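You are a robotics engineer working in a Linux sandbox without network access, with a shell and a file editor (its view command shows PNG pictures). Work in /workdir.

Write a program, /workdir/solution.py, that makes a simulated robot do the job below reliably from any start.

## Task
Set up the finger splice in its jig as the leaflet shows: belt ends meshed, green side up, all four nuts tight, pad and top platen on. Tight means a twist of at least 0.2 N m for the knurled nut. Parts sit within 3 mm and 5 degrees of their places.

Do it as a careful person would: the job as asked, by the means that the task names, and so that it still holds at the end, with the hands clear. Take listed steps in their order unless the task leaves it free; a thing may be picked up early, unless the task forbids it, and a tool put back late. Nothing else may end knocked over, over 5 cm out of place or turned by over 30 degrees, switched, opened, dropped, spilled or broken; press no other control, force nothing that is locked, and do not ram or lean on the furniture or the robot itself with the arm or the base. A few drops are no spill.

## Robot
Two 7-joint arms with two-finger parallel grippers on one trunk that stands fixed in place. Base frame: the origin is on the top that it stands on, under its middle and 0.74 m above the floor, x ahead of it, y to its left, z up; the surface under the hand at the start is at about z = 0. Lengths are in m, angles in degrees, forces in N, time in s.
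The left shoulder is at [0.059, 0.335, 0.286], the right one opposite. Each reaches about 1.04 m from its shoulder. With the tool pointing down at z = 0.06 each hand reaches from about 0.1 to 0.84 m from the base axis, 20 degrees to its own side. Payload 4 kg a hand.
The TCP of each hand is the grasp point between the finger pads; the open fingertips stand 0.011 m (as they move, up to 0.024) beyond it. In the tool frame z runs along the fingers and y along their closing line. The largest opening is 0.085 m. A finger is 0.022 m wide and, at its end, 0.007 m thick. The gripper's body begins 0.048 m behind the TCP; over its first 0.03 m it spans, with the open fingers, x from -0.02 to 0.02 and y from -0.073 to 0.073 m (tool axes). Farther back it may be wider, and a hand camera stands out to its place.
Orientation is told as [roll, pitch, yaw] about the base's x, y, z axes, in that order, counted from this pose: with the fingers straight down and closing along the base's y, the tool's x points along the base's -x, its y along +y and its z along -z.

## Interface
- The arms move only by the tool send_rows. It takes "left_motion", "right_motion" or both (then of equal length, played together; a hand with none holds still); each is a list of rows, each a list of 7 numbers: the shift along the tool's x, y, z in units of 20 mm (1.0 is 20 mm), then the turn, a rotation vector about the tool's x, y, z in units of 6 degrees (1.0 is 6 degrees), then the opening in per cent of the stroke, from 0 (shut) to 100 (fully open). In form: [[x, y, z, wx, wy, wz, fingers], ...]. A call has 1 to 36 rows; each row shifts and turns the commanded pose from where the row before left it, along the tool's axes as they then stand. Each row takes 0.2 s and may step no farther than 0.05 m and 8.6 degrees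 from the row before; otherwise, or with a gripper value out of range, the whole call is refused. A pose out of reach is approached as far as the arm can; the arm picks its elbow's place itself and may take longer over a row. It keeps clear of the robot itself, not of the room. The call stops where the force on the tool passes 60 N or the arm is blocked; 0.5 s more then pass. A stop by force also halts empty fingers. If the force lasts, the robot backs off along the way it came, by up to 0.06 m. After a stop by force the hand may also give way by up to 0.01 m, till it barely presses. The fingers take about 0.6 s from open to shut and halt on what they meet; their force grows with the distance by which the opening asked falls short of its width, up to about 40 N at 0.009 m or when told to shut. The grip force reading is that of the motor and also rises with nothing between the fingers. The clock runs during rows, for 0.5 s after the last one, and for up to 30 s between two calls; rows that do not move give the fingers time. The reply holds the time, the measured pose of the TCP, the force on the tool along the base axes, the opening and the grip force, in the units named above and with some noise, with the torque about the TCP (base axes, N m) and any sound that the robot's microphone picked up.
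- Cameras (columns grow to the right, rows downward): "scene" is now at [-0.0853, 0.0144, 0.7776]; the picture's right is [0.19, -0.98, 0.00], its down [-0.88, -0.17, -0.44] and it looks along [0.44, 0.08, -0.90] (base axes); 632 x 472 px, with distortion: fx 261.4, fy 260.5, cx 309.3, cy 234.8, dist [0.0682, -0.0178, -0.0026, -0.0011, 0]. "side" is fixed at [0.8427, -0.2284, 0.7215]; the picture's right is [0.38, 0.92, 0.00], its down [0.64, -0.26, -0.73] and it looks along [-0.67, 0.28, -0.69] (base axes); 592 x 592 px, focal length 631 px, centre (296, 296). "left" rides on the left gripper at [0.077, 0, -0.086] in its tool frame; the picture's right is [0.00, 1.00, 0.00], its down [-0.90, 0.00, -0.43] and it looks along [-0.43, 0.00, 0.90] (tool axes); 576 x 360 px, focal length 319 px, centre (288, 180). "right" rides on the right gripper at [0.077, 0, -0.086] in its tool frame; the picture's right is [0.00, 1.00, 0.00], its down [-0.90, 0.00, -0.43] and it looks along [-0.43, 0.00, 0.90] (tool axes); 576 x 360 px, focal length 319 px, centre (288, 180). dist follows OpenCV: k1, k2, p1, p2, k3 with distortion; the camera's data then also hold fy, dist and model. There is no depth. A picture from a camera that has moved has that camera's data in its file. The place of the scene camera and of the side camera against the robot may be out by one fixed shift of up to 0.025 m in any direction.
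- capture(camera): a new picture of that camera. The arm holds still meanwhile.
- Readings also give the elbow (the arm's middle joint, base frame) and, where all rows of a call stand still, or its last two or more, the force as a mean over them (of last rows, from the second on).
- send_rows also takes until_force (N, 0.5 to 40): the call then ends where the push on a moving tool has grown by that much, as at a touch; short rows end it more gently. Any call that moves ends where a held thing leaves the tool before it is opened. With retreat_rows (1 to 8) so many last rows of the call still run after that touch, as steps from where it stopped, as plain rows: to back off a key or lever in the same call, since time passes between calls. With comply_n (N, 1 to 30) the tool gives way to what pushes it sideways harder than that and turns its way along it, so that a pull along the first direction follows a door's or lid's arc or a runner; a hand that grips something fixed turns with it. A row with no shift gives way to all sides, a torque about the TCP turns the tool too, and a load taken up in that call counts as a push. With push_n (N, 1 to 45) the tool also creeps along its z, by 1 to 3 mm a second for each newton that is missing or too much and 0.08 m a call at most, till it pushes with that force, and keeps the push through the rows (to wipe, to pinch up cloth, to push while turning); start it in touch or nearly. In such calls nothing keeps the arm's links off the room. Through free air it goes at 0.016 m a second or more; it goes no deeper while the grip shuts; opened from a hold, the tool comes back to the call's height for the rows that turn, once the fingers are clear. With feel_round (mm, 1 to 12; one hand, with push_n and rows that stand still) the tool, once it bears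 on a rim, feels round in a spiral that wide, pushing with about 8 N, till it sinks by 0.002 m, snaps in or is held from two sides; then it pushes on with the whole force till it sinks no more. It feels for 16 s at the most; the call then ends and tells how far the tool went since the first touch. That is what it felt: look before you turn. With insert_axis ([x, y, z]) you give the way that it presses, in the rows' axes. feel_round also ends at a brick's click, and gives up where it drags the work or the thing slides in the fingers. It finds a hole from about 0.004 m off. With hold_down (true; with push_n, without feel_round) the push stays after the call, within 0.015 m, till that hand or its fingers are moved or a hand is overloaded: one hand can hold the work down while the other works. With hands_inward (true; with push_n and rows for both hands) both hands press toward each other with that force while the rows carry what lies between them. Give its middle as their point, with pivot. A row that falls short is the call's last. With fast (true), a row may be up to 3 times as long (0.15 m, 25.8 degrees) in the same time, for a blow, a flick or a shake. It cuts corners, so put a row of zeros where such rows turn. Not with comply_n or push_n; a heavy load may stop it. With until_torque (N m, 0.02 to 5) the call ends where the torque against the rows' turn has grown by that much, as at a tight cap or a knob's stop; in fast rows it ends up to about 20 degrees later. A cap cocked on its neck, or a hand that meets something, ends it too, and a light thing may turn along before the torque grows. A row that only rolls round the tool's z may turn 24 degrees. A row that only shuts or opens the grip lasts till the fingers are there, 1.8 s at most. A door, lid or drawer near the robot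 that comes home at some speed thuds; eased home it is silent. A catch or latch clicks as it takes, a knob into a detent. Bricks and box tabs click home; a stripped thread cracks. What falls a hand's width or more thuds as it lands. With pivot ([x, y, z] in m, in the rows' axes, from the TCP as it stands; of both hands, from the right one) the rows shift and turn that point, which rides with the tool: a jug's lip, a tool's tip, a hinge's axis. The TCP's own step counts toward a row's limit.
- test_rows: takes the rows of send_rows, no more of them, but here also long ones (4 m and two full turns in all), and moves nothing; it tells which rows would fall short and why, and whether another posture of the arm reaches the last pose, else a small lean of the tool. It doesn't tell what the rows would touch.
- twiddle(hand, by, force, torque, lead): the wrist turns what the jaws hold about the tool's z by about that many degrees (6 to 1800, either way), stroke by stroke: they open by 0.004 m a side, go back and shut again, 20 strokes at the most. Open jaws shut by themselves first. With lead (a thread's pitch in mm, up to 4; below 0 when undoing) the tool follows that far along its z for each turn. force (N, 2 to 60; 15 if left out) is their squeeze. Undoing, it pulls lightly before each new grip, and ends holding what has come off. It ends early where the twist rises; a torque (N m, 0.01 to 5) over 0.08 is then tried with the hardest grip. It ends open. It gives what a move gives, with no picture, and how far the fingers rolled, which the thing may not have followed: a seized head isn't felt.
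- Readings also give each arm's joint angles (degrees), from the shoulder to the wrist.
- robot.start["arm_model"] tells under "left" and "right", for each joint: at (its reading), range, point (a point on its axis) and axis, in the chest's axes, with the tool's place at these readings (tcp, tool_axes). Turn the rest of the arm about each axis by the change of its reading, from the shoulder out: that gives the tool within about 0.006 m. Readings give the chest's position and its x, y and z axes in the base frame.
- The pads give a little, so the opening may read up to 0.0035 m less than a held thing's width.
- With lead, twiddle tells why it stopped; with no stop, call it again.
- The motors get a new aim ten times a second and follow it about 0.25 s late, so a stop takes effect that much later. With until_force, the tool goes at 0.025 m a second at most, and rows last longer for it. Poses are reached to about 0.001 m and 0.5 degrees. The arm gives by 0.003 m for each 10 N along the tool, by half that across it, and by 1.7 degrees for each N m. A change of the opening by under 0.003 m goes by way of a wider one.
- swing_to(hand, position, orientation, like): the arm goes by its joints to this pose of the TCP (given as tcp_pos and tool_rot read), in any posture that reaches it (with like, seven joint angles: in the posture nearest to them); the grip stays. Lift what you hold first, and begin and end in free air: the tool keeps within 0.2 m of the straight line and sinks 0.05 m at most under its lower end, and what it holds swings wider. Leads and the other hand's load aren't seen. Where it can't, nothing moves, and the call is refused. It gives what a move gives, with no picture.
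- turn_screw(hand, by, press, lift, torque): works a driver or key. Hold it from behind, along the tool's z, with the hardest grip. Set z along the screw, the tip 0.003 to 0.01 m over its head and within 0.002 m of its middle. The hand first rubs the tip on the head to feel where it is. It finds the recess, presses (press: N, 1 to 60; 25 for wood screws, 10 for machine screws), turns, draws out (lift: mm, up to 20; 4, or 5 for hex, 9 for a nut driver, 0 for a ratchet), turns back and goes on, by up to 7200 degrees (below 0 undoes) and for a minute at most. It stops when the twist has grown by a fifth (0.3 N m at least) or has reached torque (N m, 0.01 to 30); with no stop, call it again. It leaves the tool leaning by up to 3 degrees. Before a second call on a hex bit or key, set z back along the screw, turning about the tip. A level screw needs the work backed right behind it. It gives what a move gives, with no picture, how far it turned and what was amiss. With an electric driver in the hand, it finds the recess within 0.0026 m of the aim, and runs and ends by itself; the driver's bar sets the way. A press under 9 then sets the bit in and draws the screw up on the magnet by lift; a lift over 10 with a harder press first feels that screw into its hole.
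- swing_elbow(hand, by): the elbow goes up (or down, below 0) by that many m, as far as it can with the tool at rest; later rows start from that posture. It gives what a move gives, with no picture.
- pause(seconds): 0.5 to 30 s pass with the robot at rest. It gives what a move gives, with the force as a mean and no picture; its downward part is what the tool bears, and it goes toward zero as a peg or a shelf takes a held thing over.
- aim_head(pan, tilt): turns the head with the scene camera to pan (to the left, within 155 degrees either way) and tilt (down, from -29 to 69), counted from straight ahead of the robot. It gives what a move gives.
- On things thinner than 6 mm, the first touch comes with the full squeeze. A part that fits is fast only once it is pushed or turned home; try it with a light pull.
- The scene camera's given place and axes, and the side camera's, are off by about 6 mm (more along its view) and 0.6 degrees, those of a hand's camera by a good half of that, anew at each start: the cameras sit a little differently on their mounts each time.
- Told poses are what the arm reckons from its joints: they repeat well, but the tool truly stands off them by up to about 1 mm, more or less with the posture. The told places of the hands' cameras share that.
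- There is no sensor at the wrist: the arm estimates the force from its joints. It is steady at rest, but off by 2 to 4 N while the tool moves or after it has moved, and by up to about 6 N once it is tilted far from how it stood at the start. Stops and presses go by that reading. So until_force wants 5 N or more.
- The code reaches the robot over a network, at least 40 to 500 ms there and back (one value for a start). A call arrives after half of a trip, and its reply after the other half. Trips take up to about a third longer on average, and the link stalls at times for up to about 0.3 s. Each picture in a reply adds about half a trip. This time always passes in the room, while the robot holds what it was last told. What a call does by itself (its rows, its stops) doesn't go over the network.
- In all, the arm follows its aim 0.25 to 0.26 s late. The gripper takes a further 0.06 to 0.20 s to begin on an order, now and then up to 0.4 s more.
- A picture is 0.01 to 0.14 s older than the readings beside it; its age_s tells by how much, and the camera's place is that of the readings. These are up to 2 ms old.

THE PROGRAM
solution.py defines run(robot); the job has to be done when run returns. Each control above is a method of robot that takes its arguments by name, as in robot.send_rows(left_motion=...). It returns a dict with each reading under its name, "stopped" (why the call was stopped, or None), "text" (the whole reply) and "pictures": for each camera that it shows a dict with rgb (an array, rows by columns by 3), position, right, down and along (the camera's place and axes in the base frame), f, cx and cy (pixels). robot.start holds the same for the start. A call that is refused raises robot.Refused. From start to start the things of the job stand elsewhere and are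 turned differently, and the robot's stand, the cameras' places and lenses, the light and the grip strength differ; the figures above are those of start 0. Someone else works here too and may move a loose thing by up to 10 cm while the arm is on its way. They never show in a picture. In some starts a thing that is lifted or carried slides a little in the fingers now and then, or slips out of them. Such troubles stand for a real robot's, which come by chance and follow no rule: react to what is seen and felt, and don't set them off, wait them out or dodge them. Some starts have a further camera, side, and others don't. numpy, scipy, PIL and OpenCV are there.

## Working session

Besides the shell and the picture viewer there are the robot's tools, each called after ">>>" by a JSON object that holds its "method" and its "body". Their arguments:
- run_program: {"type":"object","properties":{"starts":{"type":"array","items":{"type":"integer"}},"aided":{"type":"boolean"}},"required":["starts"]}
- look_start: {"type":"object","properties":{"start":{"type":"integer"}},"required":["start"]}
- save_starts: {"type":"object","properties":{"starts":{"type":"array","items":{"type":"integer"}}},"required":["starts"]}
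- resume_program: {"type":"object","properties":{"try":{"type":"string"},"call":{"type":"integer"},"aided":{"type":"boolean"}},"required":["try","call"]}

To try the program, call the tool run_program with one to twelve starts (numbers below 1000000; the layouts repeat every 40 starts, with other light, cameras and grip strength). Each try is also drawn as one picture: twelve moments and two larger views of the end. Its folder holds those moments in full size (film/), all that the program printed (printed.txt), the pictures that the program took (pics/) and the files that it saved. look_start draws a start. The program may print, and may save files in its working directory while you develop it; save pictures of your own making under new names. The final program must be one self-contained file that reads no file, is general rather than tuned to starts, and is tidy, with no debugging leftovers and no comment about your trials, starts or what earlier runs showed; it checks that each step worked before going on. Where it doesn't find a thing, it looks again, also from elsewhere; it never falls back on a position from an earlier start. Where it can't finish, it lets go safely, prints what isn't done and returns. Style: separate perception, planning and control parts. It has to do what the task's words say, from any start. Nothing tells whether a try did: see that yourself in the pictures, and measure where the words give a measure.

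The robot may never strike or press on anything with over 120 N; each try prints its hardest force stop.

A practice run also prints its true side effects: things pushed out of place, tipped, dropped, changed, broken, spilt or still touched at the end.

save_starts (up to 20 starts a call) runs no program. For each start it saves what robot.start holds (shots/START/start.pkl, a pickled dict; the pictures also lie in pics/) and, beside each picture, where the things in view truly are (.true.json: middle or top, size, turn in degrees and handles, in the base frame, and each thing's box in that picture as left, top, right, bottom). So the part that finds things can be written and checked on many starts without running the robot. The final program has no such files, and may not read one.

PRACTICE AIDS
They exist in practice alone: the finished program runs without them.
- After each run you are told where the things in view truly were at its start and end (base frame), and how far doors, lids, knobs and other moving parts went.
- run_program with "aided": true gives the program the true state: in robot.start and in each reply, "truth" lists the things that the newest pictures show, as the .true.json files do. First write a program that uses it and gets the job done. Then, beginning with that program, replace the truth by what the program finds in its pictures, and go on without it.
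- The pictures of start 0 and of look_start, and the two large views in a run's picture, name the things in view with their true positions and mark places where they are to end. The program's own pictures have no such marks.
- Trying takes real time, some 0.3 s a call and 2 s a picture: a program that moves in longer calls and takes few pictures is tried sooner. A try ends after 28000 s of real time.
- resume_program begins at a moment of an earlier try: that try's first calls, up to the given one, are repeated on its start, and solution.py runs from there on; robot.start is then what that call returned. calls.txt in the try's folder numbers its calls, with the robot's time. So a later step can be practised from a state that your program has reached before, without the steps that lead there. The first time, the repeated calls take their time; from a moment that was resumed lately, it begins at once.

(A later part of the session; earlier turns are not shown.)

```bash
cd /workdir/dev; cat src/6_job.py
```

```text
# ======================================================================================================
# The job
# ======================================================================================================

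AMPLE_TWIST = 0.26                  # the 0.2 N m of a tight nut, and a margin
STROKE = 8.6 * KNURL_TOOTH          # not whole teeth, so that the knurl shows whether the nut has followed
SNUG_GAP = 0.8 * MM                 # left under a bar's first nut, so that the bar stays level for the second
SEATED_GAP = 2.5 * MM               # the most that a picture shows under a nut that is down
NUDGES = np.array([(0, 0), (0, 0), (0, 0.5), (0, -0.5), (0.6, 0), (-0.6, 0), (0, 1), (0, -1)]) * MM
TRIES_PER_SEAT = 15
# Where to look for a part that is hidden: distance and direction from the shoulder, outward in degrees.
LOOKOUTS = ((0.23, 30), (0.23, -50), (0.23, 110), (0.48, 0), (0.48, -50), (0.48, 110), (0.64, -25), (0.64, 25))


class Job:
    def __init__(self, robot):
        self.robot = robot
        self.arms = [Arm(robot, side) for side in ('left', 'right')]
        self.world = World()
        self.planner = Planner(self.world, self.arms)
        self.scene_shift = np.zeros(3)

    def do(self):
        """Takes the leaflet's steps in their order, and goes on after a mishap."""
        self.get_bearings()
        tries, mishap = collections.Counter(), False
        while seat := self.world.next_seat():
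            tries[seat] += 1
            if tries[seat] > TRIES_PER_SEAT:
                raise GivingUp(f'the {seat.kind.name} could not be put in its place')
            try:
                if mishap:
                    self.recover(seat)
                    mishap = False
                self.work_on(seat)
            except Trouble as trouble:
                print(f'Trying again: {trouble}.')
                mishap = True
        self.park_all()

    def work_on(self, seat):
        if not seat.filled:
            self.bring(seat)
        if seat.filled:
            if seat.kind is NUT:
                self.run_down(seat)
            seat.done, self.world.mislaid = True, None

    def undone(self):
        seats = self.world.seats
        loose = [seat for seat in seats if seat.kind is NUT and not (seat.done and self.world.mate(seat).done)]
        return ([f'{seat.kind.name} not in place' for seat in seats if not seat.filled]
                + ['nut not tight' for seat in loose if seat.filled])

    # -------------------------------------------------------------------------------- moving about

    def move(self, arm, tool):
        """Takes an arm to a pose in free air, the other one parked; tells whether there was a way."""
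        legs = self.planner.space(arm).route(tool)
        if legs is None or not self.make_way(arm).can_go(sum(legs, []), arm.jaws):
            return False
        arm.go(*legs)
        return True

    def make_way(self, arm):
        for other in self.arms:
            if other is not arm:
                self.park(other)
        return arm

    def park(self, arm):
        if arm.parked:
            return
        arm.raise_elbow()
        legs = self.planner.space(arm).route(arm.chain.parked)
        if legs and arm.can_go(sum(legs, []), arm.jaws):
            arm.go(*legs)
        else:
            self.climb(arm)
        if not gap(arm.tool, arm.chain.parked)[0] < 0.02 or abs(arm.joints[[2, 4]]).max() > 75 * DEG:
            arm.swing_to_parked()
        arm.parked = True

    def park_all(self):
        for arm in self.arms:
            self.park(arm)

    @staticmethod
    def climb(arm):
        """Lifts the hand over the leaflet's height, drawing it in where it is far out."""
        arm.go(line(arm.tool, arm.chain.raised(arm.tool, 0.37)))

    # -------------------------------------------------------------------------------- finding things

    def scene_view(self, picture=None):
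        picture = picture or self.robot.capture(camera='scene')['pictures']['scene']
        return View(picture, shifted(told_camera(picture), self.scene_shift))

    def get_bearings(self):
        """Finds the jig and the leaflet, measures both hand cameras against the jig, and notes the parts."""
        world = self.world
        for arm in self.arms:
            self.climb(arm)
        self.park_all()
        for aim in (None, (0, 62), (35, 55), (-35, 55)):
            if aim:
                self.robot.aim_head(pan=aim[0], tilt=aim[1])
            view = self.scene_view()
            world.jig = find_jig(view, (0.45, 0), 0.55)
            if world.jig is not None:
                world.leaflet = find_leaflet(view, world.jig)
            if world.leaflet is not None:
                break
        if world.jig is None:
            raise Trouble('the jig was not found')
        seen_jig, seen_leaflet = world.jig, world.leaflet
        for arm in sorted(self.arms, key=lambda arm: -norm(arm.chain.shoulder - world.jig[:3, 3])):
            self.measure_camera(arm)
            self.scene_shift = (world.jig - seen_jig)[:3, 3]
            if seen_leaflet is not None:
                world.leaflet = shifted(seen_leaflet, self.scene_shift)
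        if world.jig is seen_jig:
            raise Trouble('neither hand camera made out the jig')
        world.note(self.scene_view(view.picture), world.jig[:3, 3], 0.6)

    def measure_camera(self, arm):
        """Looks at the jig with the hand turned in several ways, which shows how its camera really sits."""
        world, told_mount, sightings = self.world, arm.mount, []
        spots = apply(world.jig, [(u * MM, 0, 0) for u in (0, 30, -30, 60, -60, 90, -90)])
        spot = min(spots, key=lambda spot: arm.chain.strain(pose(spot + 0.1 * UP, POINTING_DOWN)))
        for twist, height in ((0, 0.17), (100, 0.1), (0, 0.1), (-100, 0.1), (50, 0.13), (-50, 0.13), (150, 0.13)):
            if len(sightings) < 4 and self.move(arm, arm.chain.upright(spot + UP * height, twist * DEG)):
                view = arm.look()
                arm.tint = view.tint if arm.tint is None else arm.tint
                rough = world.jig if sightings else find_jig(view, world.jig[:3, 3], 0.06)
                fit = rough is not None and fit_jig(view, nearest_like(2, rough, world.jig), reach=12)
                if fit and fit.share > 0.8:
                    sightings.append((arm.tool, inverse(view.camera) @ fit.pose))
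                    arm.mount, world.jig = calibrate(told_mount, sightings)

    def look_around(self, arm, half):
        """Notes the parts that a hand's camera sees around the spot it points at."""
        view = arm.look()
        self.world.note(view, view.aim, half)
        return view

    def look_over_jig(self):
        """Looks at the whole jig from its two long sides; yields after each look."""
        for side in SIGNS:
            tool = self.world.jig @ level_pose(0, 19 * MM * side, 0.13, side * 90 * DEG) @ pose(axes=POINTING_DOWN)
            for arm in sorted(self.arms, key=lambda arm: arm.parked):
                if self.move(arm, tool):
                    yield self.look_around(arm, 0.25)
                    break

    def lookouts(self):
        """Looks for parts from ever more places; yields after each look."""
        for arm in self.arms:
            if not arm.parked and self.move(arm, arm.chain.upright(arm.tool[:3, 3] * (1, 1, 0) + 0.25 * UP, 0)):
                yield self.look_around(arm, 0.3)
        if self.world.mislaid:
            yield from self.look_over_jig()
        self.park_all()
        yield self.world.note(self.scene_view(), self.world.jig[:3, 3], 0.7)
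        for arm in self.arms:
            yield self.look_around(arm, 0.42)
        for (reach, azimuth), arm in itertools.product(LOOKOUTS, self.arms):
            angle = azimuth * DEG * np.sign(arm.chain.shoulder[1])
            spot = apply(level_pose(*arm.chain.shoulder[:2], 0, angle), (reach, 0, 0.33))
            if self.move(arm, arm.chain.upright(spot, 0)):
                yield self.look_around(arm, 0.42)

    def jig_in(self, view, part_solid):
        """The jig's pose as this very view shows it, for comparison with a part in the same view."""
        world = self.world
        fit = fit_jig(view, world.jig, (world.seated() + part_solid).grown(2 * MM), reach=5)
        return fit.pose if fit.good and gap(fit.pose, world.jig)[0] < 5 * MM else world.jig

    # -------------------------------------------------------------------------------- taking a part

    def plan_for(self, seat, arms, parts):
        """The best plan to bring one of these parts nearer to the seat that the robot confirms, or None."""
        def plans():
            yield from itertools.islice(self.planner.direct_plans(arms, parts, seat), 12)
            yield from itertools.islice(self.planner.fetch_plans(arms, parts, seat, self.scene_view()), 20)
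            yield from itertools.islice(self.planner.drag_plans(arms, parts), 8)

        if not parts:
            return None
        for arm in arms:
            if not arm.parked:
                arm.raise_elbow()
        return next((plan for plan in plans() if self.make_way(plan.arm).can_go(plan.path, plan.grip.opening)), None)

    def choose(self, seat, lookouts):
        """A plan for the seat. Goes on looking for parts as long as there is none."""
        for _ in itertools.chain([None], lookouts):
            plan = self.plan_for(seat, self.arms, self.world.next_parts(seat.kind))
            if plan:
                return plan
        raise GivingUp(f'no {seat.kind.name} was found in reach')

    def take(self, seat):
        """Goes to a part for the seat, makes sure of where it lies, and lifts it."""
        lookouts, plan = self.lookouts(), None
        for _ in range(10):
            sought = plan or self.choose(seat, lookouts)
            arm = sought.arm
            arm.jaws = sought.grip.opening
            arm.go(*sought.approach)
            plan = self.plan_for(seat, [arm], self.world.check(arm.look(), sought.part))
            if not plan:
                self.planner.failures.append(sought.part.pose @ sought.grip.hold)
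            elif max(np.divide(gap(arm.tool, plan.approach[-1][-1]), (40 * MM, 35 * DEG))) < 1:
                self.grasp(plan)
                return plan
        raise Trouble(f'no {seat.kind.name} stayed where it was seen')

    def grasp(self, plan):
        arm, part, grip, world = plan.arm, plan.part, plan.grip, self.world
        tool = part.pose @ grip.hold
        self.planner.failures.append(tool)
        arm.jaws = grip.opening
        arm.go(*plan.approach)
        arm.settle(above(part.pose) @ grip.hold, 3)
        doubt = 6 * MM * part.askew
        if arm.feel(shifted(tool, (2 * MM + doubt) * UP), 9) and arm.tool[2, 3] > tool[2, 3] + 3 * MM + doubt:
            raise Trouble(f'the fingers met something on their way to the {part.kind.name}')
        world.parts.remove(part)
        seen = world.exact(arm.look(), part, world.loose_solid(exact=True))
        if not seen and (part.askew or part.kind.tip):
            seen = part             # it is seen at a flat angle from here, which often tells nothing
        play = (12 * MM, np.pi) if part.askew else (6 * MM, 15 * DEG)
        if not seen or max(np.divide(gap(seen.pose, part.pose), play)) > 1:
            raise Trouble(f'the {part.kind.name} is not between the fingers')
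        if part.askew:
            tool = shifted(tool, (seen.pose - part.pose)[:3, 3] * (1, 1, 0))
            arm.settle(shifted(tool, UP * (arm.tool - tool)[2, 3]), 2)
            if arm.feel(shifted(tool, -4 * MM * UP), 7, 2 * MM):
                arm.rise(2.5 * MM)
        else:
            arm.settle(seen.pose @ grip.hold, 1.3)
        if grip.drags:
            self.drag(plan)
        else:
            self.pick_up(arm, grip)
        self.planner.failures.pop()

    def drag(self, plan):
        """Presses the shut fingers on the part under them, and slides it to the plan's goal."""
        arm = plan.arm
        arm.feel(shifted(arm.tool, -4 * MM * UP), 7, 2 * MM)
        arm.send(line(arm.tool, shifted(arm.tool, (plan.goal - plan.part.pose)[:3, 3]), 3 * MM), push_n=10)
        self.world.parts.append(Part(plan.part.kind, plan.goal, 10 * MM))
        arm.rise(CARRY_HEIGHT)

    def pick_up(self, arm, grip):
        """Shuts the fingers on the part between them, and lifts it."""
        if not arm.shut(grip):
            raise Trouble(f'the fingers did not hold the {grip.kind.name}')
        lifted = above(arm.load_pose) @ grip.hold
        if arm.feel(shifted(arm.tool, 12 * MM * UP), 18):
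            arm.release()
            raise Trouble(f'the {grip.kind.name} did not come free')
        arm.go(line(arm.tool, lifted, 20 * MM))
        arm.grip = grip.placing
        self.check_grip(arm)

    @staticmethod
    def check_grip(arm):
        """Measures how the part sits in the fingers. Gives the view."""
        view = arm.look()
        fit = not arm.grip.span and fit_held(view, arm.grip.kind, arm.load_pose)
        if fit and fit.good:
            arm.grip = replace(arm.grip, hold=inverse(fit.pose) @ arm.tool)
        return view

    # -------------------------------------------------------------------------------- placing a part

    def carry(self, arm, goals):
        """Carries the held part to above one of the goals. Gives that goal, or None if there is no way."""
        for slack in (2 * MM, 8 * MM):
            way = self.planner.space(arm, slack).carry(arm.joints, arm.tool, arm.grip, goals)
            if way and arm.can_go(sum(way[1], []) + way[2], arm.jaws):
                arm.go(*way[1])
                return way[0]
            arm.raise_elbow()
        return None

    def put_down(self, arm, stops):
        """Leaves the held part at one of the stops on the bench or, with no way there, where it is."""
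        stop = self.carry(arm, stops)
        if stop is not None:
            self.check_grip(arm)
            arm.settle(above(stop) @ arm.grip.hold, 4)
        tool = shifted(arm.tool, -UP * arm.load_pose[2, 3])
        if not arm.feel(shifted(tool, 5 * MM * UP), 10):
            tips = apply(arm.tool, finger_reach(arm.width) * UP)
            arm.feel(shifted(arm.tool, -(tips[2] + 2 * MM) * UP), 7, 2 * MM)
        self.world.parts.append(Part(arm.grip.kind, levelled(arm.load_pose), (10 if arm.grip.span else 3) * MM))
        arm.release()
        arm.go(line(arm.tool, arm.tool @ pose(-25 * MM * UP), 10 * MM))
        arm.rise(CARRY_HEIGHT - 20 * MM)

    def line_up(self, arm, place):
        """Holds the part at a place over the jig, going by pictures that show both. Gives the jig's pose."""
        for _ in range(4):
            view = self.check_grip(arm)
            jig = self.jig_in(view, arm.grip.load.at(arm.tool))
            target = jig @ place @ arm.grip.hold
            error, height = arm.error(target), (arm.tool - target)[2, 3]
            if height > 5 * MM:
                arm.settle(shifted(target, UP * height), 3)
                if arm.feel(target, 10):
                    raise Trouble(f'the {arm.grip.kind.name} met something over the jig')
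                continue
            arm.settle(target)
            if error < 4:
                break
        return jig

    def put_in(self, arm, seat, goal):
        """Puts the held part in its seat, and lets go of it."""
        if self.carry(arm, [goal]) is None:
            self.planner.failures.append(shifted(arm.tool, UP * (seat.kind.stand - CARRY_HEIGHT)))
            raise Trouble(f'there is no way to carry the {seat.kind.name} to its place')
        place = inverse(self.world.jig) @ goal
        if seat.kind is NUT:
            place = place @ level_pose(0, 0, 0, self.wind_back(arm, goal, FIRST_TURN))
        for x, y in NUDGES:
            stages = [place @ pose((x, y, 0)) @ stage for stage in (*seat.way_in, pose())]
            jig = self.line_up(arm, shifted(stages[0], UP * (seat.entry + 3 * MM - place[2, 3])))
            waiting = arm.tool
            *way_in, seated = (jig @ stage @ arm.grip.hold for stage in stages)
            if self.start_nut(arm, seated) if seat.kind is NUT else self.lower(arm, way_in, seated):
                arm.release()
                return
            arm.rise((waiting - arm.tool)[2, 3])
        raise Trouble(f'the {seat.kind.name} did not go into its place')

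    @staticmethod
    def lower(arm, way_in, seated):
        """Takes the part along its way in, and down till it bears; tells whether that is in its seat."""
        if any(arm.feel(stage, 9, 2 * MM) for stage in way_in):
            return False
        if way_in:
            arm.settle(way_in[-1])
        pressed = shifted(seated, -2.5 * MM * UP)
        arm.send(line(arm.tool, seated, 2 * MM) + line(seated, pressed, 2 * MM) + [pressed], until_force=9)
        return arm.tool[2, 3] < seated[2, 3] + 2.2 * MM

    def sits(self, arm, seat):
        """Whether the hand's camera shows a part lying true in the seat."""
        world, view = self.world, arm.look()
        jig = self.jig_in(view, seat.kind.solid.at(world.jig @ seat.pose))
        cover = world.seated().grown(-0.5 * MM) + world.seated(seat.kind.colour).grown(2 * MM)
        return lies_true(view, seat, jig, cover)

    def bring(self, seat):
        """Takes a part to the seat, or to a stop on the way there."""
        plan = self.take(seat)
        arm = plan.arm
        if not plan.seated:
            if arm.grip:
                self.put_down(arm, [plan.goal])
            return
        self.put_in(arm, seat, plan.goal)
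        if seat.kind is not NUT:
            arm.rise(CARRY_HEIGHT - seat.pose[2, 3])
            if not self.sits(arm, seat):
                raise Trouble(f'the {seat.kind.name} does not lie true in its place')
        seat.filled = True

    # -------------------------------------------------------------------------------- after a mishap

    def recover(self, seat):
        """Frees the working arm, and looks at what has become of the part."""
        world, at_jig = self.world, False
        world.mislaid = seat.kind
        for arm in self.arms:
            if arm.parked:
                continue
            at_jig = not arm.grip and world.over_jig(arm.tool, 60 * MM)
            self.free(arm, seat)
            if at_jig and not seat.filled:
                seat.filled = self.nut_on(arm, seat) is not None if seat.kind is NUT else self.sits(arm, seat)
            if not seat.filled:
                self.look_around(arm, 0.25)
        if not seat.filled and (at_jig or world.missing(seat.kind)):
            for _ in self.look_over_jig():
                if not world.missing(seat.kind):
                    break

    def free(self, arm, seat):
        """Lifts the hand clear, and lays what it still holds on a free spot of the bench."""
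        if not arm.grip:
            arm.release()
        lift = CARRY_HEIGHT + 30 * MM - arm.tool[2, 3]
        if lift > 0 and arm.feel(shifted(arm.tool, lift * UP), 20):
            arm.release()
            arm.rise(lift)
        if arm.grip:
            self.put_down(arm, self.planner.free_stops(seat, self.scene_view()))

    # -------------------------------------------------------------------------------- the nuts

    def wind_back(self, arm, stud, stroke):
        """Turns the hand round a stud to gain room for a clockwise stroke. Gives the angle that it went."""
        space = self.planner.space(arm)
        arm.raise_elbow()
        for bias in (8, 28, -22, -52):
            angle = stroke / 2 + bias * DEG - arm.chain.twist(arm.tool)
            back = orbit(arm.tool, stud, angle)
            path = back + orbit(back[-1], stud, -stroke)
            if space.trail(arm.joints, path, arm.body, space.solid) is not None and arm.can_go(path, arm.jaws):
                arm.go(back)
                return angle
        raise Trouble('the wrist has no room to turn the nut')

    def start_nut(self, arm, seated):
        """Sets the nut on its stud and gives it a first turn. Tells whether the thread then holds it."""
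        touching = shifted(seated, UP * (THREAD_START - BAR_TOP))
        arm.feel(shifted(touching, -3.5 * MM * UP), 6, 1 * MM)
        if arm.tool[2, 3] > touching[2, 3] + 1.3 * MM:
            return False
        stud = seated @ inverse(arm.grip.hold)
        pressing = shifted(arm.tool, -1 * MM * UP)
        arm.send([pressing] + orbit(pressing, stud, -FIRST_TURN, PITCH))
        low = arm.tool[2, 3]
        arm.feel(shifted(arm.tool, 6 * MM * UP), 11, 1.5 * MM)
        if arm.tool[2, 3] < low + 2 * MM:
            return True
        arm.rise(4 * MM)
        arm.go(orbit(arm.tool, stud, FIRST_TURN))
        return False

    def nut_on(self, arm, seat):
        """The nut on a stud as the hand's camera shows it: its pose, the gap under it, its knurl's angle; or None."""
        view = arm.look()
        stud = self.jig_in(view, NUT.solid.at(self.world.jig @ seat.pose)) @ seat.pose
        fit = best_fit(view, NUT, shifted(stud, 2 * MM * UP), spread_of(0.15, 0.15, 3, 0.1, 0.1, 1),
                       [pose(), pose(3 * MM * UP)], reach=10)
        return (fit.pose, (inverse(stud) @ fit.pose)[2, 3], knurl_angle(view, fit.pose)) if fit.good else None

    def straddle(self, seat):
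        """Puts open fingers round the nut on a stud. Gives the arm, and what it sees of the nut."""
        stud = self.world.jig @ seat.pose
        lift = UP * (NUT.tip_height + finger_reach(NUT.width))
        for arm in self.arms:
            if not arm.parked and norm((arm.tool - stud)[:2, 3]) < 5 * MM:
                break
        else:
            arm = self.reach_over(above(stud)[:3, 3] + lift)
        for _ in range(2):
            seen = self.nut_on(arm, seat)
            if seen is None:
                seat.filled = seat.done = False
                raise Trouble('there is no nut on the stud')
            target = pose(seen[0][:3, 3] + lift, turn(UP * (yaw_of(arm.tool) + np.pi)) @ POINTING_DOWN)
            height = arm.tool[2, 3] - target[2, 3]
            if height < 5 * MM:
                break
            arm.settle(shifted(target, UP * height), 3)
            arm.set_jaws(NUT.width + 13 * MM)
            if arm.feel(target, 9):
                raise Trouble('the fingers met something on their way to the nut')
        arm.settle(target, 1.3)
        return arm, *seen

    def reach_over(self, point):
        """Takes whichever arm can to this point over the jig, with the hand upright."""
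        for arm in self.arms:
            if not arm.parked and arm.tool[2, 3] < point[2] - 5 * MM:
                arm.rise(point[2] - arm.tool[2, 3])
        for arm in sorted(self.arms, key=lambda arm: arm.chain.strain(pose(point, POINTING_DOWN)) + 0.6 * arm.parked):
            for twist in (np.clip(arm.chain.twist(arm.tool), -1, 1), 0, 1.5, -1.5):
                if self.move(arm, arm.chain.upright(point, twist)):
                    return arm
        raise Trouble('no arm reaches the stud')

    def run_down(self, seat):
        """Runs a started nut down. When both nuts of its bar are down, tightens them."""
        arm, mate = self.screw_down(seat), self.world.mate(seat)
        for nut in (seat, mate) if mate.filled else ():
            arm = self.tighten(nut)
        arm.rise(CARRY_HEIGHT - BAR_TOP)

    def screw_down(self, seat):
        """Turns a nut till it is nearly down. Gives the arm that did it."""
        before, resisted = np.inf, False
        for _ in range(6):
            arm, nut, space_below, _ = self.straddle(seat)
            if space_below < (SEATED_GAP if resisted else SNUG_GAP + 0.5 * MM):
                return arm
            if space_below > max(before - 0.5 * MM, SEATED_GAP):
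                self.start_again(arm, seat, nut)
                before, resisted = np.inf, False
            else:
                before, resisted = space_below, arm.twiddle(min(space_below - SNUG_GAP, 2.9 * MM) / PITCH * 2 * np.pi)
        raise Trouble('the nut did not run down')

    def tighten(self, seat):
        """Gives a nut strokes with the hardest grip till its knurl shows that the fingers slip. Gives the arm.

        A stroke that slips still takes the nut on a little, so a weak grip goes on till these gains are ample.
        """
        arm, nut, _, knurl = self.straddle(seat)
        self.wind_back(arm, nut, STROKE)
        gains = []                  # of the latest strokes, all of which slipped
        for _ in range(20):
            force, before = arm.wrench(nut, STROKE), knurl
            arm, nut, space_below, knurl = self.straddle(seat)
            gain = (before - knurl + KNURL_TOOTH / 2) % KNURL_TOOTH - KNURL_TOOTH / 2
            gains = gains + [gain] if -0.15 < gain / KNURL_TOOTH < 0.35 else []
            if len(gains) > 1 and NUT_FRICTION * force + NUT_STIFFNESS * sum(gains[1:]) > AMPLE_TWIST:
                break
        if len(gains) < 2 or space_below > SEATED_GAP:
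            raise Trouble('the nut did not come tight')
        return arm

    def start_again(self, arm, seat, nut):
        """Lifts a nut that does not follow the thread off its stud, and starts it anew."""
        seat.filled = seat.done = False
        self.pick_up(arm, Grip(NUT, inverse(nut) @ arm.tool))
        self.put_in(arm, seat, self.world.jig @ seat.pose)
        seat.filled = True

    def let_go(self):
        """Leaves the bench safely after giving up."""
        for arm in self.arms:
            with contextlib.suppress(Trouble, self.robot.Refused):
                if not arm.parked:
                    self.free(arm, self.world.next_seat())
                    self.park(arm)


def run(robot):
    job = Job(robot)
    try:
        job.do()
        print('The splice is set up.')
    except (Trouble, GivingUp, robot.Refused) as reason:
        job.let_go()
        print(f'Stopped, as {reason}. Not done: {", ".join(job.undone()) or "parking the arms"}.')
```

```bash
cd /workdir/dev; cat src/3_perception.py
```

```text
# ======================================================================================================
# Perception
# ======================================================================================================

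def log_colours(rgb):
    """Per pixel: log of red over green, of blue over green, and of green."""
    logs = np.log(cv2.GaussianBlur(rgb.astype(np.float32), (0, 0), 0.7) + 2)
    return np.dstack([logs[..., 0] - logs[..., 1], logs[..., 2] - logs[..., 1], logs[..., 1]])


def bench_tint(rgb):
    """The commonest bright and warm colour, which is that of the bench top: the camera's white balance."""
    colours = log_colours(rgb)[::2, ::2].reshape(-1, 3)
    red, blue = colours[colours[:, 2] > np.percentile(colours[:, 2], 80) - 0.5, :2].T
    ticks = np.arange(-0.8, 0.8, 0.02)
    counts = np.histogram2d(red, blue, (ticks, ticks), weights=0.1 + ramp(red - blue, 0, 0.2))[0]
    peak = ticks[np.array(np.unravel_index(cv2.GaussianBlur(counts, (0, 0), 1).argmax(), counts.shape))] + 0.01
    near = (abs(red - peak[0]) < 0.05) & (abs(blue - peak[1]) < 0.05)
    return np.median([red[near], blue[near]], 1)


# How well a pixel fits each colour, from its log colours less those of the bench.
COLOURS = {
    'bench': lambda r, b, l: ramp(abs(r), .12, .08) * ramp(abs(b), .10, .06) * ramp(l, -1, -.8),
    'green': lambda r, b, l: ramp(r, -.45, -.7) * ramp(l, -1.8, -1.4),
    'red': lambda r, b, l: ramp(r, .45, .62) * ramp(b, -.5, -.3),
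    'yellow': lambda r, b, l: ramp(b + 1.2 * np.maximum(r, 0), -.2, -.36) * ramp(r, -.25, -.1),
    'brown': lambda r, b, l: (ramp(r, .09, .15) * ramp(r, .55, .42) * ramp(abs(r + b - .07), .17, .11)
                              * ramp(l, -.2, -.35)),
    'wood': lambda r, b, l: ramp(r, .08, .14) * ramp(r, .6, .5) * ramp(abs(r + b + .17), .22, .14),
    'metal': lambda r, b, l: ramp(b, .08, .13) * ramp(l, -.7, -.45) * ramp(r, -.3, -.2),
    'paper': lambda r, b, l: ramp(b, .03, .07) * ramp(l, -.5, -.3) * ramp(r, -.25, -.15),
    'dark': lambda r, b, l: ramp(l, -.55, -.8) * ramp(b, 0, .08) * ramp(r, -.35, -.25),
}


def told_camera(picture):
    axes = np.column_stack([picture['right'], picture['down'], picture['along']])
    return pose(picture['position'], Rotation.from_matrix(axes).as_matrix())


class View:
    """A picture with its camera's pose; cover is what is known to be in the way."""

    def __init__(self, picture, camera, tint=None, cover=None):
        self.picture = picture
        self.rgb = np.asarray(picture['rgb'])
        self.tint = bench_tint(self.rgb) if tint is None else tint
        self.camera, self.eye = camera, camera[:3, 3]
        self.cover = cover or Boxes()
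        self.maps = {}

    @cached_property
    def colours(self):
        colours = log_colours(self.rgb) - np.append(self.tint, 0).astype(np.float32)
        bench = (abs(colours[..., :2]) < 0.04).all(2) & (colours[..., 2] > 4)
        colours[..., 2] -= np.percentile(colours[..., 2][bench], 60) if bench.sum() > 200 else 5.3
        return colours

    def colour(self, name):
        if name not in self.maps:
            self.maps[name] = COLOURS[name](*self.colours.transpose(2, 0, 1)).astype(np.float32)
        return self.maps[name]

    @cached_property
    def greenness(self):
        """The excess of green light, in which a belt's outline shows apart from its shadow and its underside."""
        return 255 * (self.rgb / 255) ** 2.2 @ (-0.8, 1.6, -0.8)

    @property
    def aim(self):
        """The spot of the bench that the camera points at."""
        ahead = self.camera[:3, 2]
        return (self.eye - ahead * self.eye[2] / min(ahead[2], -0.5)) * (1, 1, 0)

    def project(self, points):
        """Array coordinates (column, row) of points; far outside for those that are not ahead."""
        p = self.picture
        local = (points - self.eye) @ self.camera[:3, :3]
        x, y = np.moveaxis(local[..., :2] / np.maximum(local[..., 2:], 1e-3), -1, 0)
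        r2 = x * x + y * y
        ahead = (local[..., 2] > 0.01) & (r2 < 3.5)
        if p.get('dist') is not None:
            k1, k2, p1, p2, k3 = p['dist']
            radial = 1 + r2 * (k1 + r2 * (k2 + r2 * k3))
            x, y = (x * radial + 2 * p1 * x * y + p2 * (r2 + 2 * x * x),
                    y * radial + p1 * (r2 + 2 * y * y) + 2 * p2 * x * y)
        pixels = np.stack([x * p['f'] + p['cx'], y * p.get('fy', p['f']) + p['cy']], -1) - 0.5
        return np.where(ahead[..., None], pixels, -1e4)

    def inside(self, pixels, border=2):
        return ((pixels > border) & (pixels < np.array(self.rgb.shape[1::-1]) - 1 - border)).all(-1)

    def shows(self, points, cover=None):
        """For each point, whether it is in the picture with nothing known before it."""
        hiding = self.cover + cover if cover else self.cover
        return self.inside(self.project(points)) & ~hiding.hide(self.eye, points)

    def sample(self, name, points):
        pixels = np.rint(self.project(points)).astype(int)
        inside = self.inside(pixels, 0)
        return self.colour(name)[pixels[..., 1] * inside, pixels[..., 0] * inside] * inside

    def at_height(self, points, z):
        """Where the lines of sight through points meet the level plane at z."""
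        return self.eye + (points - self.eye) * (self.eye[2] - z) / (self.eye[2] - points[..., 2:])

    def pixel_size(self, point):
        return norm(point - self.eye) / self.picture['f']


class TopView:
    """A view laid out as a map of the level plane at height z; what shows the cover counts as not seen."""

    def __init__(self, view, centre, half, z, step, cover=None):
        self.view, self.step = view, step
        ticks = np.arange(-half, half, step)
        x, y = np.meshgrid(centre[0] + ticks, centre[1] + ticks)
        self.points = np.dstack([x, y, np.full_like(x, z)])
        self.pixels = view.project(self.points).astype(np.float32)
        sparse = view.at_height(self.points[::2, ::2], 0)
        seen = view.shows(sparse.reshape(-1, 3), cover).reshape(sparse.shape[:2])
        self.seen = np.kron(seen, np.ones((2, 2)))[:len(x), :len(x)].astype(np.float32)

    def colour(self, name):
        return cv2.remap(self.view.colour(name), self.pixels, None, cv2.INTER_LINEAR) * self.seen

    def stencil(self, polygons, yaw, radius, grow=0.0):
        """Polygons, turned and grown, as a filter kernel."""
        half = int(radius / self.step) + 1
        fine = np.zeros((3 * (2 * half + 1),) * 2, np.uint8)
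        scale = 3 * turn(UP * yaw)[:2, :2].T / self.step
        for polygon in polygons:
            corners = np.rint(polygon @ scale + 3 * half + 1).astype(np.int32)
            cv2.fillPoly(fine, [corners], 255)
            if grow:
                cv2.polylines(fine, [corners], True, 255, max(1, round(6 * grow / self.step)))
        return cv2.resize(fine, (2 * half + 1,) * 2, interpolation=cv2.INTER_AREA).astype(np.float32) / 255

    def contrast(self, layer, polygons, yaw, radius, window=np.s_[:, :]):
        """At each place, by how much the layer is stronger under a shape than round it. Also gives that ring."""
        body, inner, outer = (self.stencil(polygons, yaw, radius, grow * MM) for grow in (0, 3, 10))
        return self.mean_under(layer, body, window) - self.mean_under(layer, outer - inner, window), outer - inner

    def mean_under(self, layer, kernel, window=np.s_[:, :]):
        """The layer's mean under the kernel at each place; what is not seen counts as nothing in part."""
        total, seen = (cv2.filter2D(image[window], -1, kernel, borderType=cv2.BORDER_CONSTANT)
                       for image in (layer, self.seen))
        return total / np.maximum(seen, 0.75 * kernel.sum())


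def best_place(top, score_at, yaws, window=np.s_[:, :]):
    """Score, point and yaw of the best match, where score_at(yaw) is a map over the window."""
    best = (-1.0, None, 0.0)
    for yaw in yaws:
        scores = score_at(yaw)
        index = np.unravel_index(scores.argmax(), scores.shape)
        if scores[index] > best[0]:
            best = (float(scores[index]), top.points[window][index], yaw)
    return best


def find_jig(view, centre, half):
    """Rough pose of the empty jig: a dark plate with two bright beds, bench all round. None if not seen."""
    def search(centre, half, step, yaws):
        top = TopView(view, centre, half + 0.18, 15 * MM, step)
        layers = [top.colour(name) for name in ('dark', 'metal', 'bench')]

        def score_at(yaw):
            plate = top.stencil([rectangle(300, 110)], yaw, 0.18)
            beds = top.stencil([rectangle(52, 90) + (78 * MM * s, 0) for s in SIGNS], yaw, 0.18)
            around = top.stencil([rectangle(300, 110)], yaw, 0.18, 15 * MM) - plate
            return np.prod([top.mean_under(*pair) for pair in zip(layers, (plate - beds, beds, around))], 0)
        return best_place(top, score_at, yaws)

    score, point, yaw = search(centre, half, 5 * MM, np.arange(0, 180, 5) * DEG)
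    score, point, yaw = search(point, 10 * MM, 1.5 * MM, yaw + np.arange(-4, 5) * DEG)
    return level_pose(*point[:2], 0, yaw) if score > 0.25 else None


def find_leaflet(view, jig):
    """Pose of the leaflet, which faces one long side of the jig. None if not seen."""
    def border(margin):
        k = np.linspace(0, 1, 12)
        low, high, side = margin, 0.297 - margin, 0.21 - margin
        up, across = low + (high - low) * k, side * (2 * k - 1)
        edges = ((up, 0 * k + side), (up, 0 * k - side), (0 * k + low, across), (0 * k + high, across))
        return apply(SHEET, np.vstack([np.column_stack([x, y, 0 * k]) for x, y in edges]))

    def best(frames, margin):
        frames = np.array(frames)
        inner, outer = (view.sample('paper', border(m) @ frames[:, :3, :3].transpose(0, 2, 1)
                                    + frames[:, None, :3, 3]).mean(1) for m in (margin, -margin))
        return (inner - outer).max(), frames[(inner - outer).argmax()]

    places = itertools.product(np.arange(.08, .42, .015), np.arange(-.3, .31, .02), np.arange(-35, 36, 5) * DEG)
    places = [level_pose(x, y, 0, yaw) for x, y, yaw in places]
    score, found = max((best(jig @ level_pose(0, 0, 0, s * np.pi / 2) @ places, 14 * MM) for s in SIGNS),
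                       key=lambda result: result[0])
    steps = np.arange(-5, 6)
    nudges = [level_pose(4 * MM * x, 4 * MM * y, 0, yaw * DEG) for x, y, yaw in itertools.product(*[steps] * 3)]
    score, found = best(found @ nudges, 6 * MM)
    return found if score > 0.3 else None


def has_knob(view, frame):
    knob = apply(frame, np.column_stack([circle(6 * MM, 8), np.full(8, 33 * MM)]))
    return view.sample('dark', knob).mean() > 0.5


def find_parts(view, centre, half, cover, kinds=KINDS, floor=None):
    """Rough poses of the loose parts that lie around centre, matched by colour and outline.

    Parts are taken to lie on the bench or on their stands, with bench around them, unless floor gives
    another height to look at.
    """
    step = np.clip(view.pixel_size(np.append(centre[:2], 0)) * 1.5, 1.5 * MM, 2.5 * MM)
    top = TopView(view, centre, half, (floor or 0) + 10 * MM, step, cover)
    bench = np.minimum(top.colour('bench') + top.colour('wood'), 1)
    layers = {colour: top.colour(colour) for colour in {kind.colour for kind in kinds}}
    found = []
    for kind in kinds:
        layer = layers[kind.colour]
        area = cv2.contourArea((kind.outline / step).astype(np.float32))
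        radius = norm(kind.outline, axis=1).max() + 12 * MM
        pad = int(radius / step) + 2
        blobs = cv2.connectedComponentsWithStats((layer > 0.5).astype(np.uint8))[2][1:]
        for left, upper, width, height, size in blobs:
            if not 0.35 * area < size < 3 * area + (60 * MM / step) ** 2:
                continue
            window = np.s_[max(0, upper - pad):upper + height + pad, max(0, left - pad):left + width + pad]

            def score_at(yaw):
                score, ring = top.contrast(layer, [kind.outline], yaw, radius, window)
                return score if floor else score * ramp(top.mean_under(bench, ring, window), 0.1, 0.35)

            while (layer[window] > 0.5).sum() > 0.35 * area:
                yaws = np.arange(0, 360 / kind.symmetry, 6) * DEG if kind.symmetry else [0.0]
                score, point, yaw = best_place(top, score_at, yaws, window)
                if score < 0.58 - 1.4 * view.pixel_size(point) / np.ptp(kind.outline[:, 0]):
                    break
                if kind.symmetry:
                    score, point, yaw = best_place(top, score_at, yaw + np.arange(-4, 5, 2) * DEG, window)
                foot = floor or kind.stand
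                x, y, _ = view.at_height(point, foot + kind.middle[2])
                frame = level_pose(x, y, foot, yaw)
                local = apply(inverse(level_pose(*point, yaw)), top.points[window])[..., :2]
                layer[window][(abs(local) < abs(kind.outline).max(0) + 4 * MM).all(-1)] = 0
                if kind is not TOP_PLATEN or has_knob(view, frame):
                    found.append(Part(kind, frame, 4 * view.pixel_size(point)))
    return found


def find_patches(view, kind, cover):
    """Rough places for a flat part that may lie any way: the large patches of its colour."""
    top = TopView(view, view.aim, 0.22, 20 * MM, 2.5 * MM, cover)
    mask = (top.colour(kind.colour) > 0.5).astype(np.uint8)
    count, labels = cv2.connectedComponents(cv2.morphologyEx(mask, cv2.MORPH_OPEN, np.ones((2, 2))))
    patches = sorted((top.points[labels == k] for k in range(1, count)), key=len, reverse=True)
    area = cv2.contourArea((kind.outline / top.step).astype(np.float32))
    return [Part(kind, pose(patch.mean(0)), 3 * MM) for patch in patches[:3] if 0.1 * area < len(patch) < 2 * area]


def tumbled_poses(view, part, cover):
    """The poses, tilted in any way, in which a flat part's silhouette best matches the picture near its place."""
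    kind, middle = part.kind, part.middle
    radius = 1.3 * norm(kind.outline, axis=1).max() + 12 * MM
    top = TopView(view, middle, 1.3 * radius, middle[2], 3 * MM, cover)
    layer = top.colour(kind.colour)

    def match(angles):
        frame = pose(middle, Rotation.from_euler('xyz', angles, degrees=True).as_matrix()) @ pose(-kind.middle)
        faces = [(view.at_height(apply(frame, face), middle[2]) - middle)[:, :2] for face in kind.faces]
        if apply(inverse(frame), view.eye)[2] < 0:
            return 0.0, angles, frame
        score, point, _ = best_place(top, lambda yaw: top.contrast(layer, faces, yaw, radius)[0], [0.0])
        return score, angles, shifted(frame, point - middle)

    def best(all_angles, count):
        return sorted(map(match, all_angles), key=lambda result: -result[0])[:count]

    turns = itertools.product((0, 30, -30, 55, -55, 85, -85), (0, 30, -30), range(0, 360 // kind.symmetry, 12))
    nudges = np.array(list(itertools.product((0, 10, -10), (0, 12, -12), (0, 4, -4))))
    results = [best(angles + nudges, 1)[0] for _, angles, _ in best(turns, 12)]
< truncated lines 285-426 >
....zeros(6)
    if start is not None:
        offset = inverse(expected) @ start
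        values = np.append(offset[:3, 3], turn_vector(offset[:3, :3]))
    for radius in (reach, 0.6 * reach, 3, 2):
        frame = expected @ small_pose(values)
        groups = {colour: rows[view.shows(apply(frame, rows[:, :3]), cover)]
                  for colour, rows in edges(apply(inverse(frame), view.eye)).items()}
        points = np.vstack(list(groups.values()))[:, :3]
        if len(points) < 10:
            return Fit(frame, 0.0, 0)
        found, normal, contrast = (np.concatenate(column) for column in zip(
            *[measure_edges(view, frame, rows, colour, radius) for colour, rows in groups.items() if len(rows)]))

        def misses(values):
            return ((view.project(apply(expected @ small_pose(values), points)) - found) * normal).sum(1)

        for scale in np.linspace(0.5 * radius, 0.2 * radius, 4):
            miss = misses(values)
            slopes = np.column_stack([(misses(values + 1e-5 * axis) - miss) / 1e-5 for axis in np.eye(6)])
            weights = ramp(contrast, 4, 12) / (1 + (miss / scale) ** 2) ** 2 / 0.7 ** 2
            matrix = slopes.T * weights @ slopes + np.diag(spread ** -2.0)
            values -= np.linalg.solve(matrix, slopes.T * weights @ miss + values / spread ** 2)
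    on_edge = (abs(misses(values)) < 1.2) & (contrast > 5)
    return Fit(expected @ small_pose(values), on_edge.mean(), int(on_edge.sum()))


def spread_of(x, y, z, roll, pitch, yaw):
    """A spread given in mm and degrees."""
    return np.array([x * MM, y * MM, z * MM, roll * DEG, pitch * DEG, yaw * DEG])


def best_fit(view, kind, expected, spread, starts, cover=None, reach=8):
    """The best of the fits from several starts (offsets from the expected pose); a clear one ends it."""
    best = None
    if not kind.symmetry:
        spread = spread * (1, 1, 1, 1, 1, 1e-3)
    for start in starts:
        fit = fit_edges(view, part_edges(kind), expected, spread, cover, expected @ start, reach)
        if best is None or fit.share * fit.count > best.share * best.count:
            best = fit
        if best.good and best.share > 0.9:
            break
    return best


def fit_jig(view, expected, cover=None, reach=8):
    return fit_edges(view, jig_edges, expected, spread_of(4, 4, 3, 0.4, 0.4, 1.5), cover, reach=reach)


def fit_level(view, part, cover, ground, floors):
    """The kind and the fit of a part as if it rested on one of these level floors."""
    def fits(kinds, yaws):
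        for kind, floor in itertools.product(kinds, floors):
            x, y, _ = view.at_height(part.middle, floor + kind.middle[2])
            fit = best_fit(view, kind, level_pose(x, y, floor, yaw_of(part.pose)),
                           spread_of(10, 10, 0.1, 0.1, 0.1, 200 if kind.tip else 10),
                           [level_pose(0, 0, 0, yaw * DEG) for yaw in yaws], cover)
            yield kind, NO_FIT if ground.contain(apply(fit.pose, kind.rim)) else fit

    def merit(option):
        kind, fit = option
        return fit.good * (fit.share - 0.05 * (kind.tip > 0))

    surroundings = part.middle + np.column_stack([circle(17 * MM, 8), np.zeros(8)])
    any_way_up = part.kind in NUTS and part.blur and view.shows(surroundings).all()
    best = max(fits((NUT, NUT_ON_HEAD) if any_way_up else (part.kind,), [0]), key=merit)
    if any_way_up and merit(best) < 0.8:
        best = max([best, *fits((NUT_LEANING, NUT_ON_SIDE), range(-165, 180, 30))], key=merit)
    return best


def fit_leaning(view, kind, starts, cover, ground, sure):
    """The best fit of a part that may lean in any way, from these poses.

    Unless they are sure ones, the picture has to show a good deal of the part, and more than its thin edge.
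    """
    def telling(fit):
        eye = apply(inverse(fit.pose), view.eye) - kind.middle
        breadth = kind.width * abs(eye[2]) / norm(eye[1:]) + kind.height - kind.waist
        return fit.share > 0.75 and fit.count > 0.35 * len(kind.rim) and breadth > 8 * MM

    best = NO_FIT
    for start in starts:
        fit = best_fit(view, kind, start, spread_of(10, 10, 15, 20, 20, 10), [pose()], cover, 10)
        if fit.score > best.score and (sure or telling(fit)) and not ground.contain(apply(fit.pose, kind.rim)):
            best = fit
    return best


def fit_lying(view, part, cover, ground, floors=(), tumbled=False):
    """A part at rest with its exact pose, or None: level on some floor if that fits, else as it leans.

    It cannot reach into the ground. Only a part that may have tumbled is tried in every tilt.
    """
    kind, fit = fit_level(view, part, cover, ground, {0.0, part.kind.stand, part.pose[2, 3], *floors})
    if part.askew or fit.share < 0.85 and (floors or kind not in NUTS):
        starts = [part.pose]
        if not part.askew:
            starts += [(fit.pose if fit.count else part.pose) @ small_pose(spread_of(0, 0, 5, *angles, 0))
                       for angles in ((0, 0), (18, 0), (-18, 0), (0, 12), (0, -12))]
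        if tumbled and part.blur and kind not in NUTS:
            starts += [shifted(frame, (view.eye - part.middle) * nearer)
                       for frame in tumbled_poses(view, part, cover) for nearer in (-0.06, 0, 0.06, 0.12)]
        leaning = fit_leaning(view, kind, starts, cover, ground, not part.blur)
        if leaning.score > fit.score * (1 if part.askew else 1.3):
            fit = leaning
    return Part(kind, fit.pose) if fit.good else None


def fit_held(view, kind, expected):
    """Exact pose of a part between the jaws, where it can slide along them and swivel about their line."""
    if kind in NUTS:
        spread = spread_of(4, 1.5, 0.3, 0.3, 1, 1)
    else:
        spread = spread_of(4, 1.5, 1, 0.4, 2, 1)
    fit = best_fit(view, kind, expected, spread, [pose()])
    if fit.good and fit.share > 0.8:
        return fit
    slides = [small_pose(spread_of(x, 0, z, 0, pitch, 0))
              for x, z, pitch in itertools.product((0, 6, -6), (0, -4), (0, 10, -10))]
    slid = best_fit(view, kind, expected, spread_of(10, 1.5, 6, 1, 20, 1), slides, reach=12)
    return slid if slid.share > fit.share + 0.1 else fit


def lies_true(view, seat, jig, cover):
    """Whether a view shows a part lying flat and straight in its seat."""
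    place, play = jig @ seat.pose, 0.7 if seat.kind.holes else 2
    fit = best_fit(view, seat.kind, place, spread_of(play, play, 3, 1, 3, 2), [pose()],
                   cover + JIG_POSTS.at(jig).grown(1.5 * MM), 5)
    offset = inverse(place) @ fit.pose
    rise = (seat.kind.outline @ offset[2, :2]).max() + offset[2, 3]
    return fit.good and (abs(offset[:2, 3]) < (2.7 * MM, 1.6 * MM)).all() and rise < 3 * MM


def knurl_angle(view, nut):
    """How a nut is turned, up to whole teeth, from the notches in the rim of its top."""
    angles = np.arange(0, 360, 1.5) * DEG

    def ring(radius):
        points = np.column_stack([radius * np.cos(angles), radius * np.sin(angles), 0 * angles + NUT.height])
        pixels = view.project(nut[:3, 3] + points)[None].astype(np.float32)
        return cv2.remap(view.rgb, pixels, None, cv2.INTER_LINEAR)[0].astype(float)

    face = np.mean([ring(radius * MM) for radius in (10, 10.5, 11)], 0)
    notches = sum(np.tanh(norm(ring(radius * MM) - face, axis=1) / 80) for radius in np.linspace(11.7, 13.1, 8))
    teeth = 2 * np.pi / KNURL_TOOTH
    return np.angle(notches @ np.exp(1j * teeth * angles)) / teeth


def calibrate(told_mount, sightings):
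    """A hand camera's true pose in the tool frame, and the jig's pose.

    Each sighting holds the tool's pose and the jig's pose in the camera's frame.
    """
    marks = np.column_stack([rectangle(160, 90), np.full(4, 20 * MM)])
    tool, seen = sightings[0]
    first = tool @ told_mount @ seen

    def unpack(values):
        return (told_mount @ small_pose(values[:6]),
                level_pose(*first[:2, 3] + values[6:8], 0, yaw_of(first) + values[8]))

    def misses(values):
        mount, jig = unpack(values)
        errors = [apply(tool @ mount @ seen, marks) - apply(jig, marks) for tool, seen in sightings]
        return np.append(np.ravel(errors) / (0.5 * MM), values[:6] / spread_of(4, 4, 4, 0.4, 0.4, 0.4))

    return unpack(least_squares(misses, np.zeros(9), x_scale=1e-3).x)


class World:
    """What is known of the things on the bench."""

    def __init__(self):
        self.jig = None
        self.leaflet = None
        self.seats = jig_seats()
        self.parts = []
        self.close_view = None      # the latest view that gave exact poses
        self.mislaid = None         # the kind of part that may have fallen on the jig

    def next_seat(self):
        return next((seat for seat in self.seats if not seat.done), None)

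    def mate(self, seat):
        """The seat of the other nut on the same bar."""
        return next(other for other in self.seats if other.kind is NUT and other is not seat
                    and np.isclose(other.pose[0, 3], seat.pose[0, 3]))

    def seated(self, colour=None):
        return sum((seat.kind.solid.at(self.jig @ seat.pose) for seat in self.seats
                    if seat.filled and colour in (None, seat.kind.colour)), Boxes())

    @property
    def built(self):
        """The jig with the parts that sit in it."""
        return Boxes() if self.jig is None else JIG.at(self.jig) + self.seated()

    @property
    def leaflet_solid(self):
        return Boxes() if self.leaflet is None else LEAFLET.at(self.leaflet)

    @property
    def fixtures(self):
        return self.built + self.leaflet_solid

    def over_jig(self, frame, margin=0.0):
        return (abs((inverse(self.jig) @ frame)[:2, 3]) < JIG_BASE.half[0, :2] + margin).all()

    def loose(self, kind):
        return [part for part in self.parts if part.kind.name == kind.name]

    def missing(self, kind):
        """Whether fewer parts of a kind are known than are still needed."""
        return len(self.loose(kind)) < sum(seat.kind is kind and not seat.filled for seat in self.seats)

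    def next_parts(self, kind):
        """The parts of a kind to choose from: one that is in the way on the jig comes first."""
        parts = self.loose(kind)
        built = self.built.grown(2 * MM)
        return [part for part in parts if self.over_jig(part.pose) or part.solid.touch(built)] or parts

    def loose_solid(self, but=None, exact=False):
        return sum((part.solid for part in self.parts if part is not but and not (exact and part.blur)), Boxes())

    def clutter(self, part, tool, opening):
        """The share of the ground under the open fingertips that is seen not to be bare bench."""
        if part.blur or part.pose[2, 3] > 3 * MM:
            return 0.0
        tips = apply(tool, [(x * MM, side * (opening / 2 + y * MM), finger_reach(opening))
                            for x in (-11, 0, 11) for y in (1, 5, 9) for side in SIGNS]) * (1, 1, 0)
        view = self.close_view
        return np.mean(view.shows(tips, part.solid.grown(1 * MM)) & (view.sample('bench', tips) < 0.3))

    def exact(self, view, part, others):
        """A part with its exact pose, if a view from close by shows it; else None."""
        kind = part.kind
        tumbled = self.mislaid is not None and self.mislaid.name == kind.name
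        ground = (BENCH + (JIG_BASE + JIG_BEDS).at(self.jig)).grown(-3 * MM)
        if not self.over_jig(part.pose, 20 * MM):
            return fit_lying(view, part, others + self.fixtures, ground, (), tumbled)
        cover = others + JIG_POSTS.at(self.jig) + self.seated(kind.colour).grown(0.5 * MM).in_front(view.eye)
        return fit_lying(view, part, cover, ground, JIG_LEVELS, tumbled)

    def strays(self, view, found):
        """The mislaid parts that a view from close by shows on the jig, or tumbled, besides those found."""
        kind, centre = self.mislaid, self.jig[:3, 3]
        if kind is None or view.pixel_size(view.aim) > 1.1 * MM:
            return []
        known = sum((part.solid for part in found if not part.blur or part.kind.name != kind.name), Boxes())
        cover = known.grown(2 * MM) + self.seated(kind.colour).grown(1 * MM) + self.leaflet_solid
        if kind.colour == 'metal':
            cover += (JIG_BEDS + JIG_FITTINGS).at(self.jig).grown(1 * MM)
        if kind is NUT:
            rough = [part for part in find_parts(view, centre, 0.22, cover, [kind], 18 * MM)
                     if self.over_jig(part.pose, 20 * MM)]
        else:
            rough = find_patches(view, kind, cover)
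        exact = next(filter(None, (self.exact(view, part, known) for part in rough)), None)
        return [exact] if exact else [replace(part, blur=6 * MM) for part in rough if self.over_jig(part.pose, 20 * MM)]

    def note(self, view, centre, half):
        """Takes in the loose parts that a view shows around centre."""
        def same(a, b):
            reach = max(15 * MM, 0.7 * a.kind.width) + a.blur + b.blur
            return a.kind.name == b.kind.name and norm((a.middle - b.middle)[:2]) < reach

        def in_sight(part):
            place = part.pose[:3, 3] + UP * part.kind.height
            corners = place + np.column_stack([circle(15 * MM + part.blur, 6), np.zeros(6)])
            return (abs(place[:2] - centre[:2]).max() < half - 30 * MM and view.shows(corners, self.fixtures).all()
                    and 4 * view.pixel_size(place) < max(1.2 * part.blur, 3.5 * MM))

        kinds = [kind for kind in KINDS if any(seat.kind is kind and not seat.filled for seat in self.seats)]
        rough = find_parts(view, centre, half, self.fixtures, kinds)
        found = []
        for part in rough:
            if part.blur < 3.5 * MM:
                exact = self.exact(view, part, sum((other.solid for other in rough if other is not part), Boxes()))
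                part = exact or replace(part, blur=6 * MM)
            found.append(part)
        strays = self.strays(view, found)
        found = strays + [part for part in found if not any(same(part, stray) for stray in strays)]
        if not all(part.blur for part in found):
            self.close_view = view
        kept = [old for old in self.parts if not in_sight(old)
                and not any(same(old, new) and new.blur <= old.blur for new in found)]
        self.parts = kept + [new for new in found if not any(same(old, new) for old in kept)]

    def check(self, view, part):
        """Takes in a close look at a part. Gives the exactly known parts of its kind around there."""
        def near():
            return [other for other in self.loose(part.kind)
                    if not other.blur and norm((other.middle - part.middle)[:2]) < 30 * MM + part.blur]

        self.parts.remove(part)
        self.note(view, part.pose[:3, 3], 0.17)
        if not near() and not part.blur:
            self.parts += filter(None, [self.exact(view, part, self.loose_solid(exact=True))])
            self.close_view = view
        return near()
```

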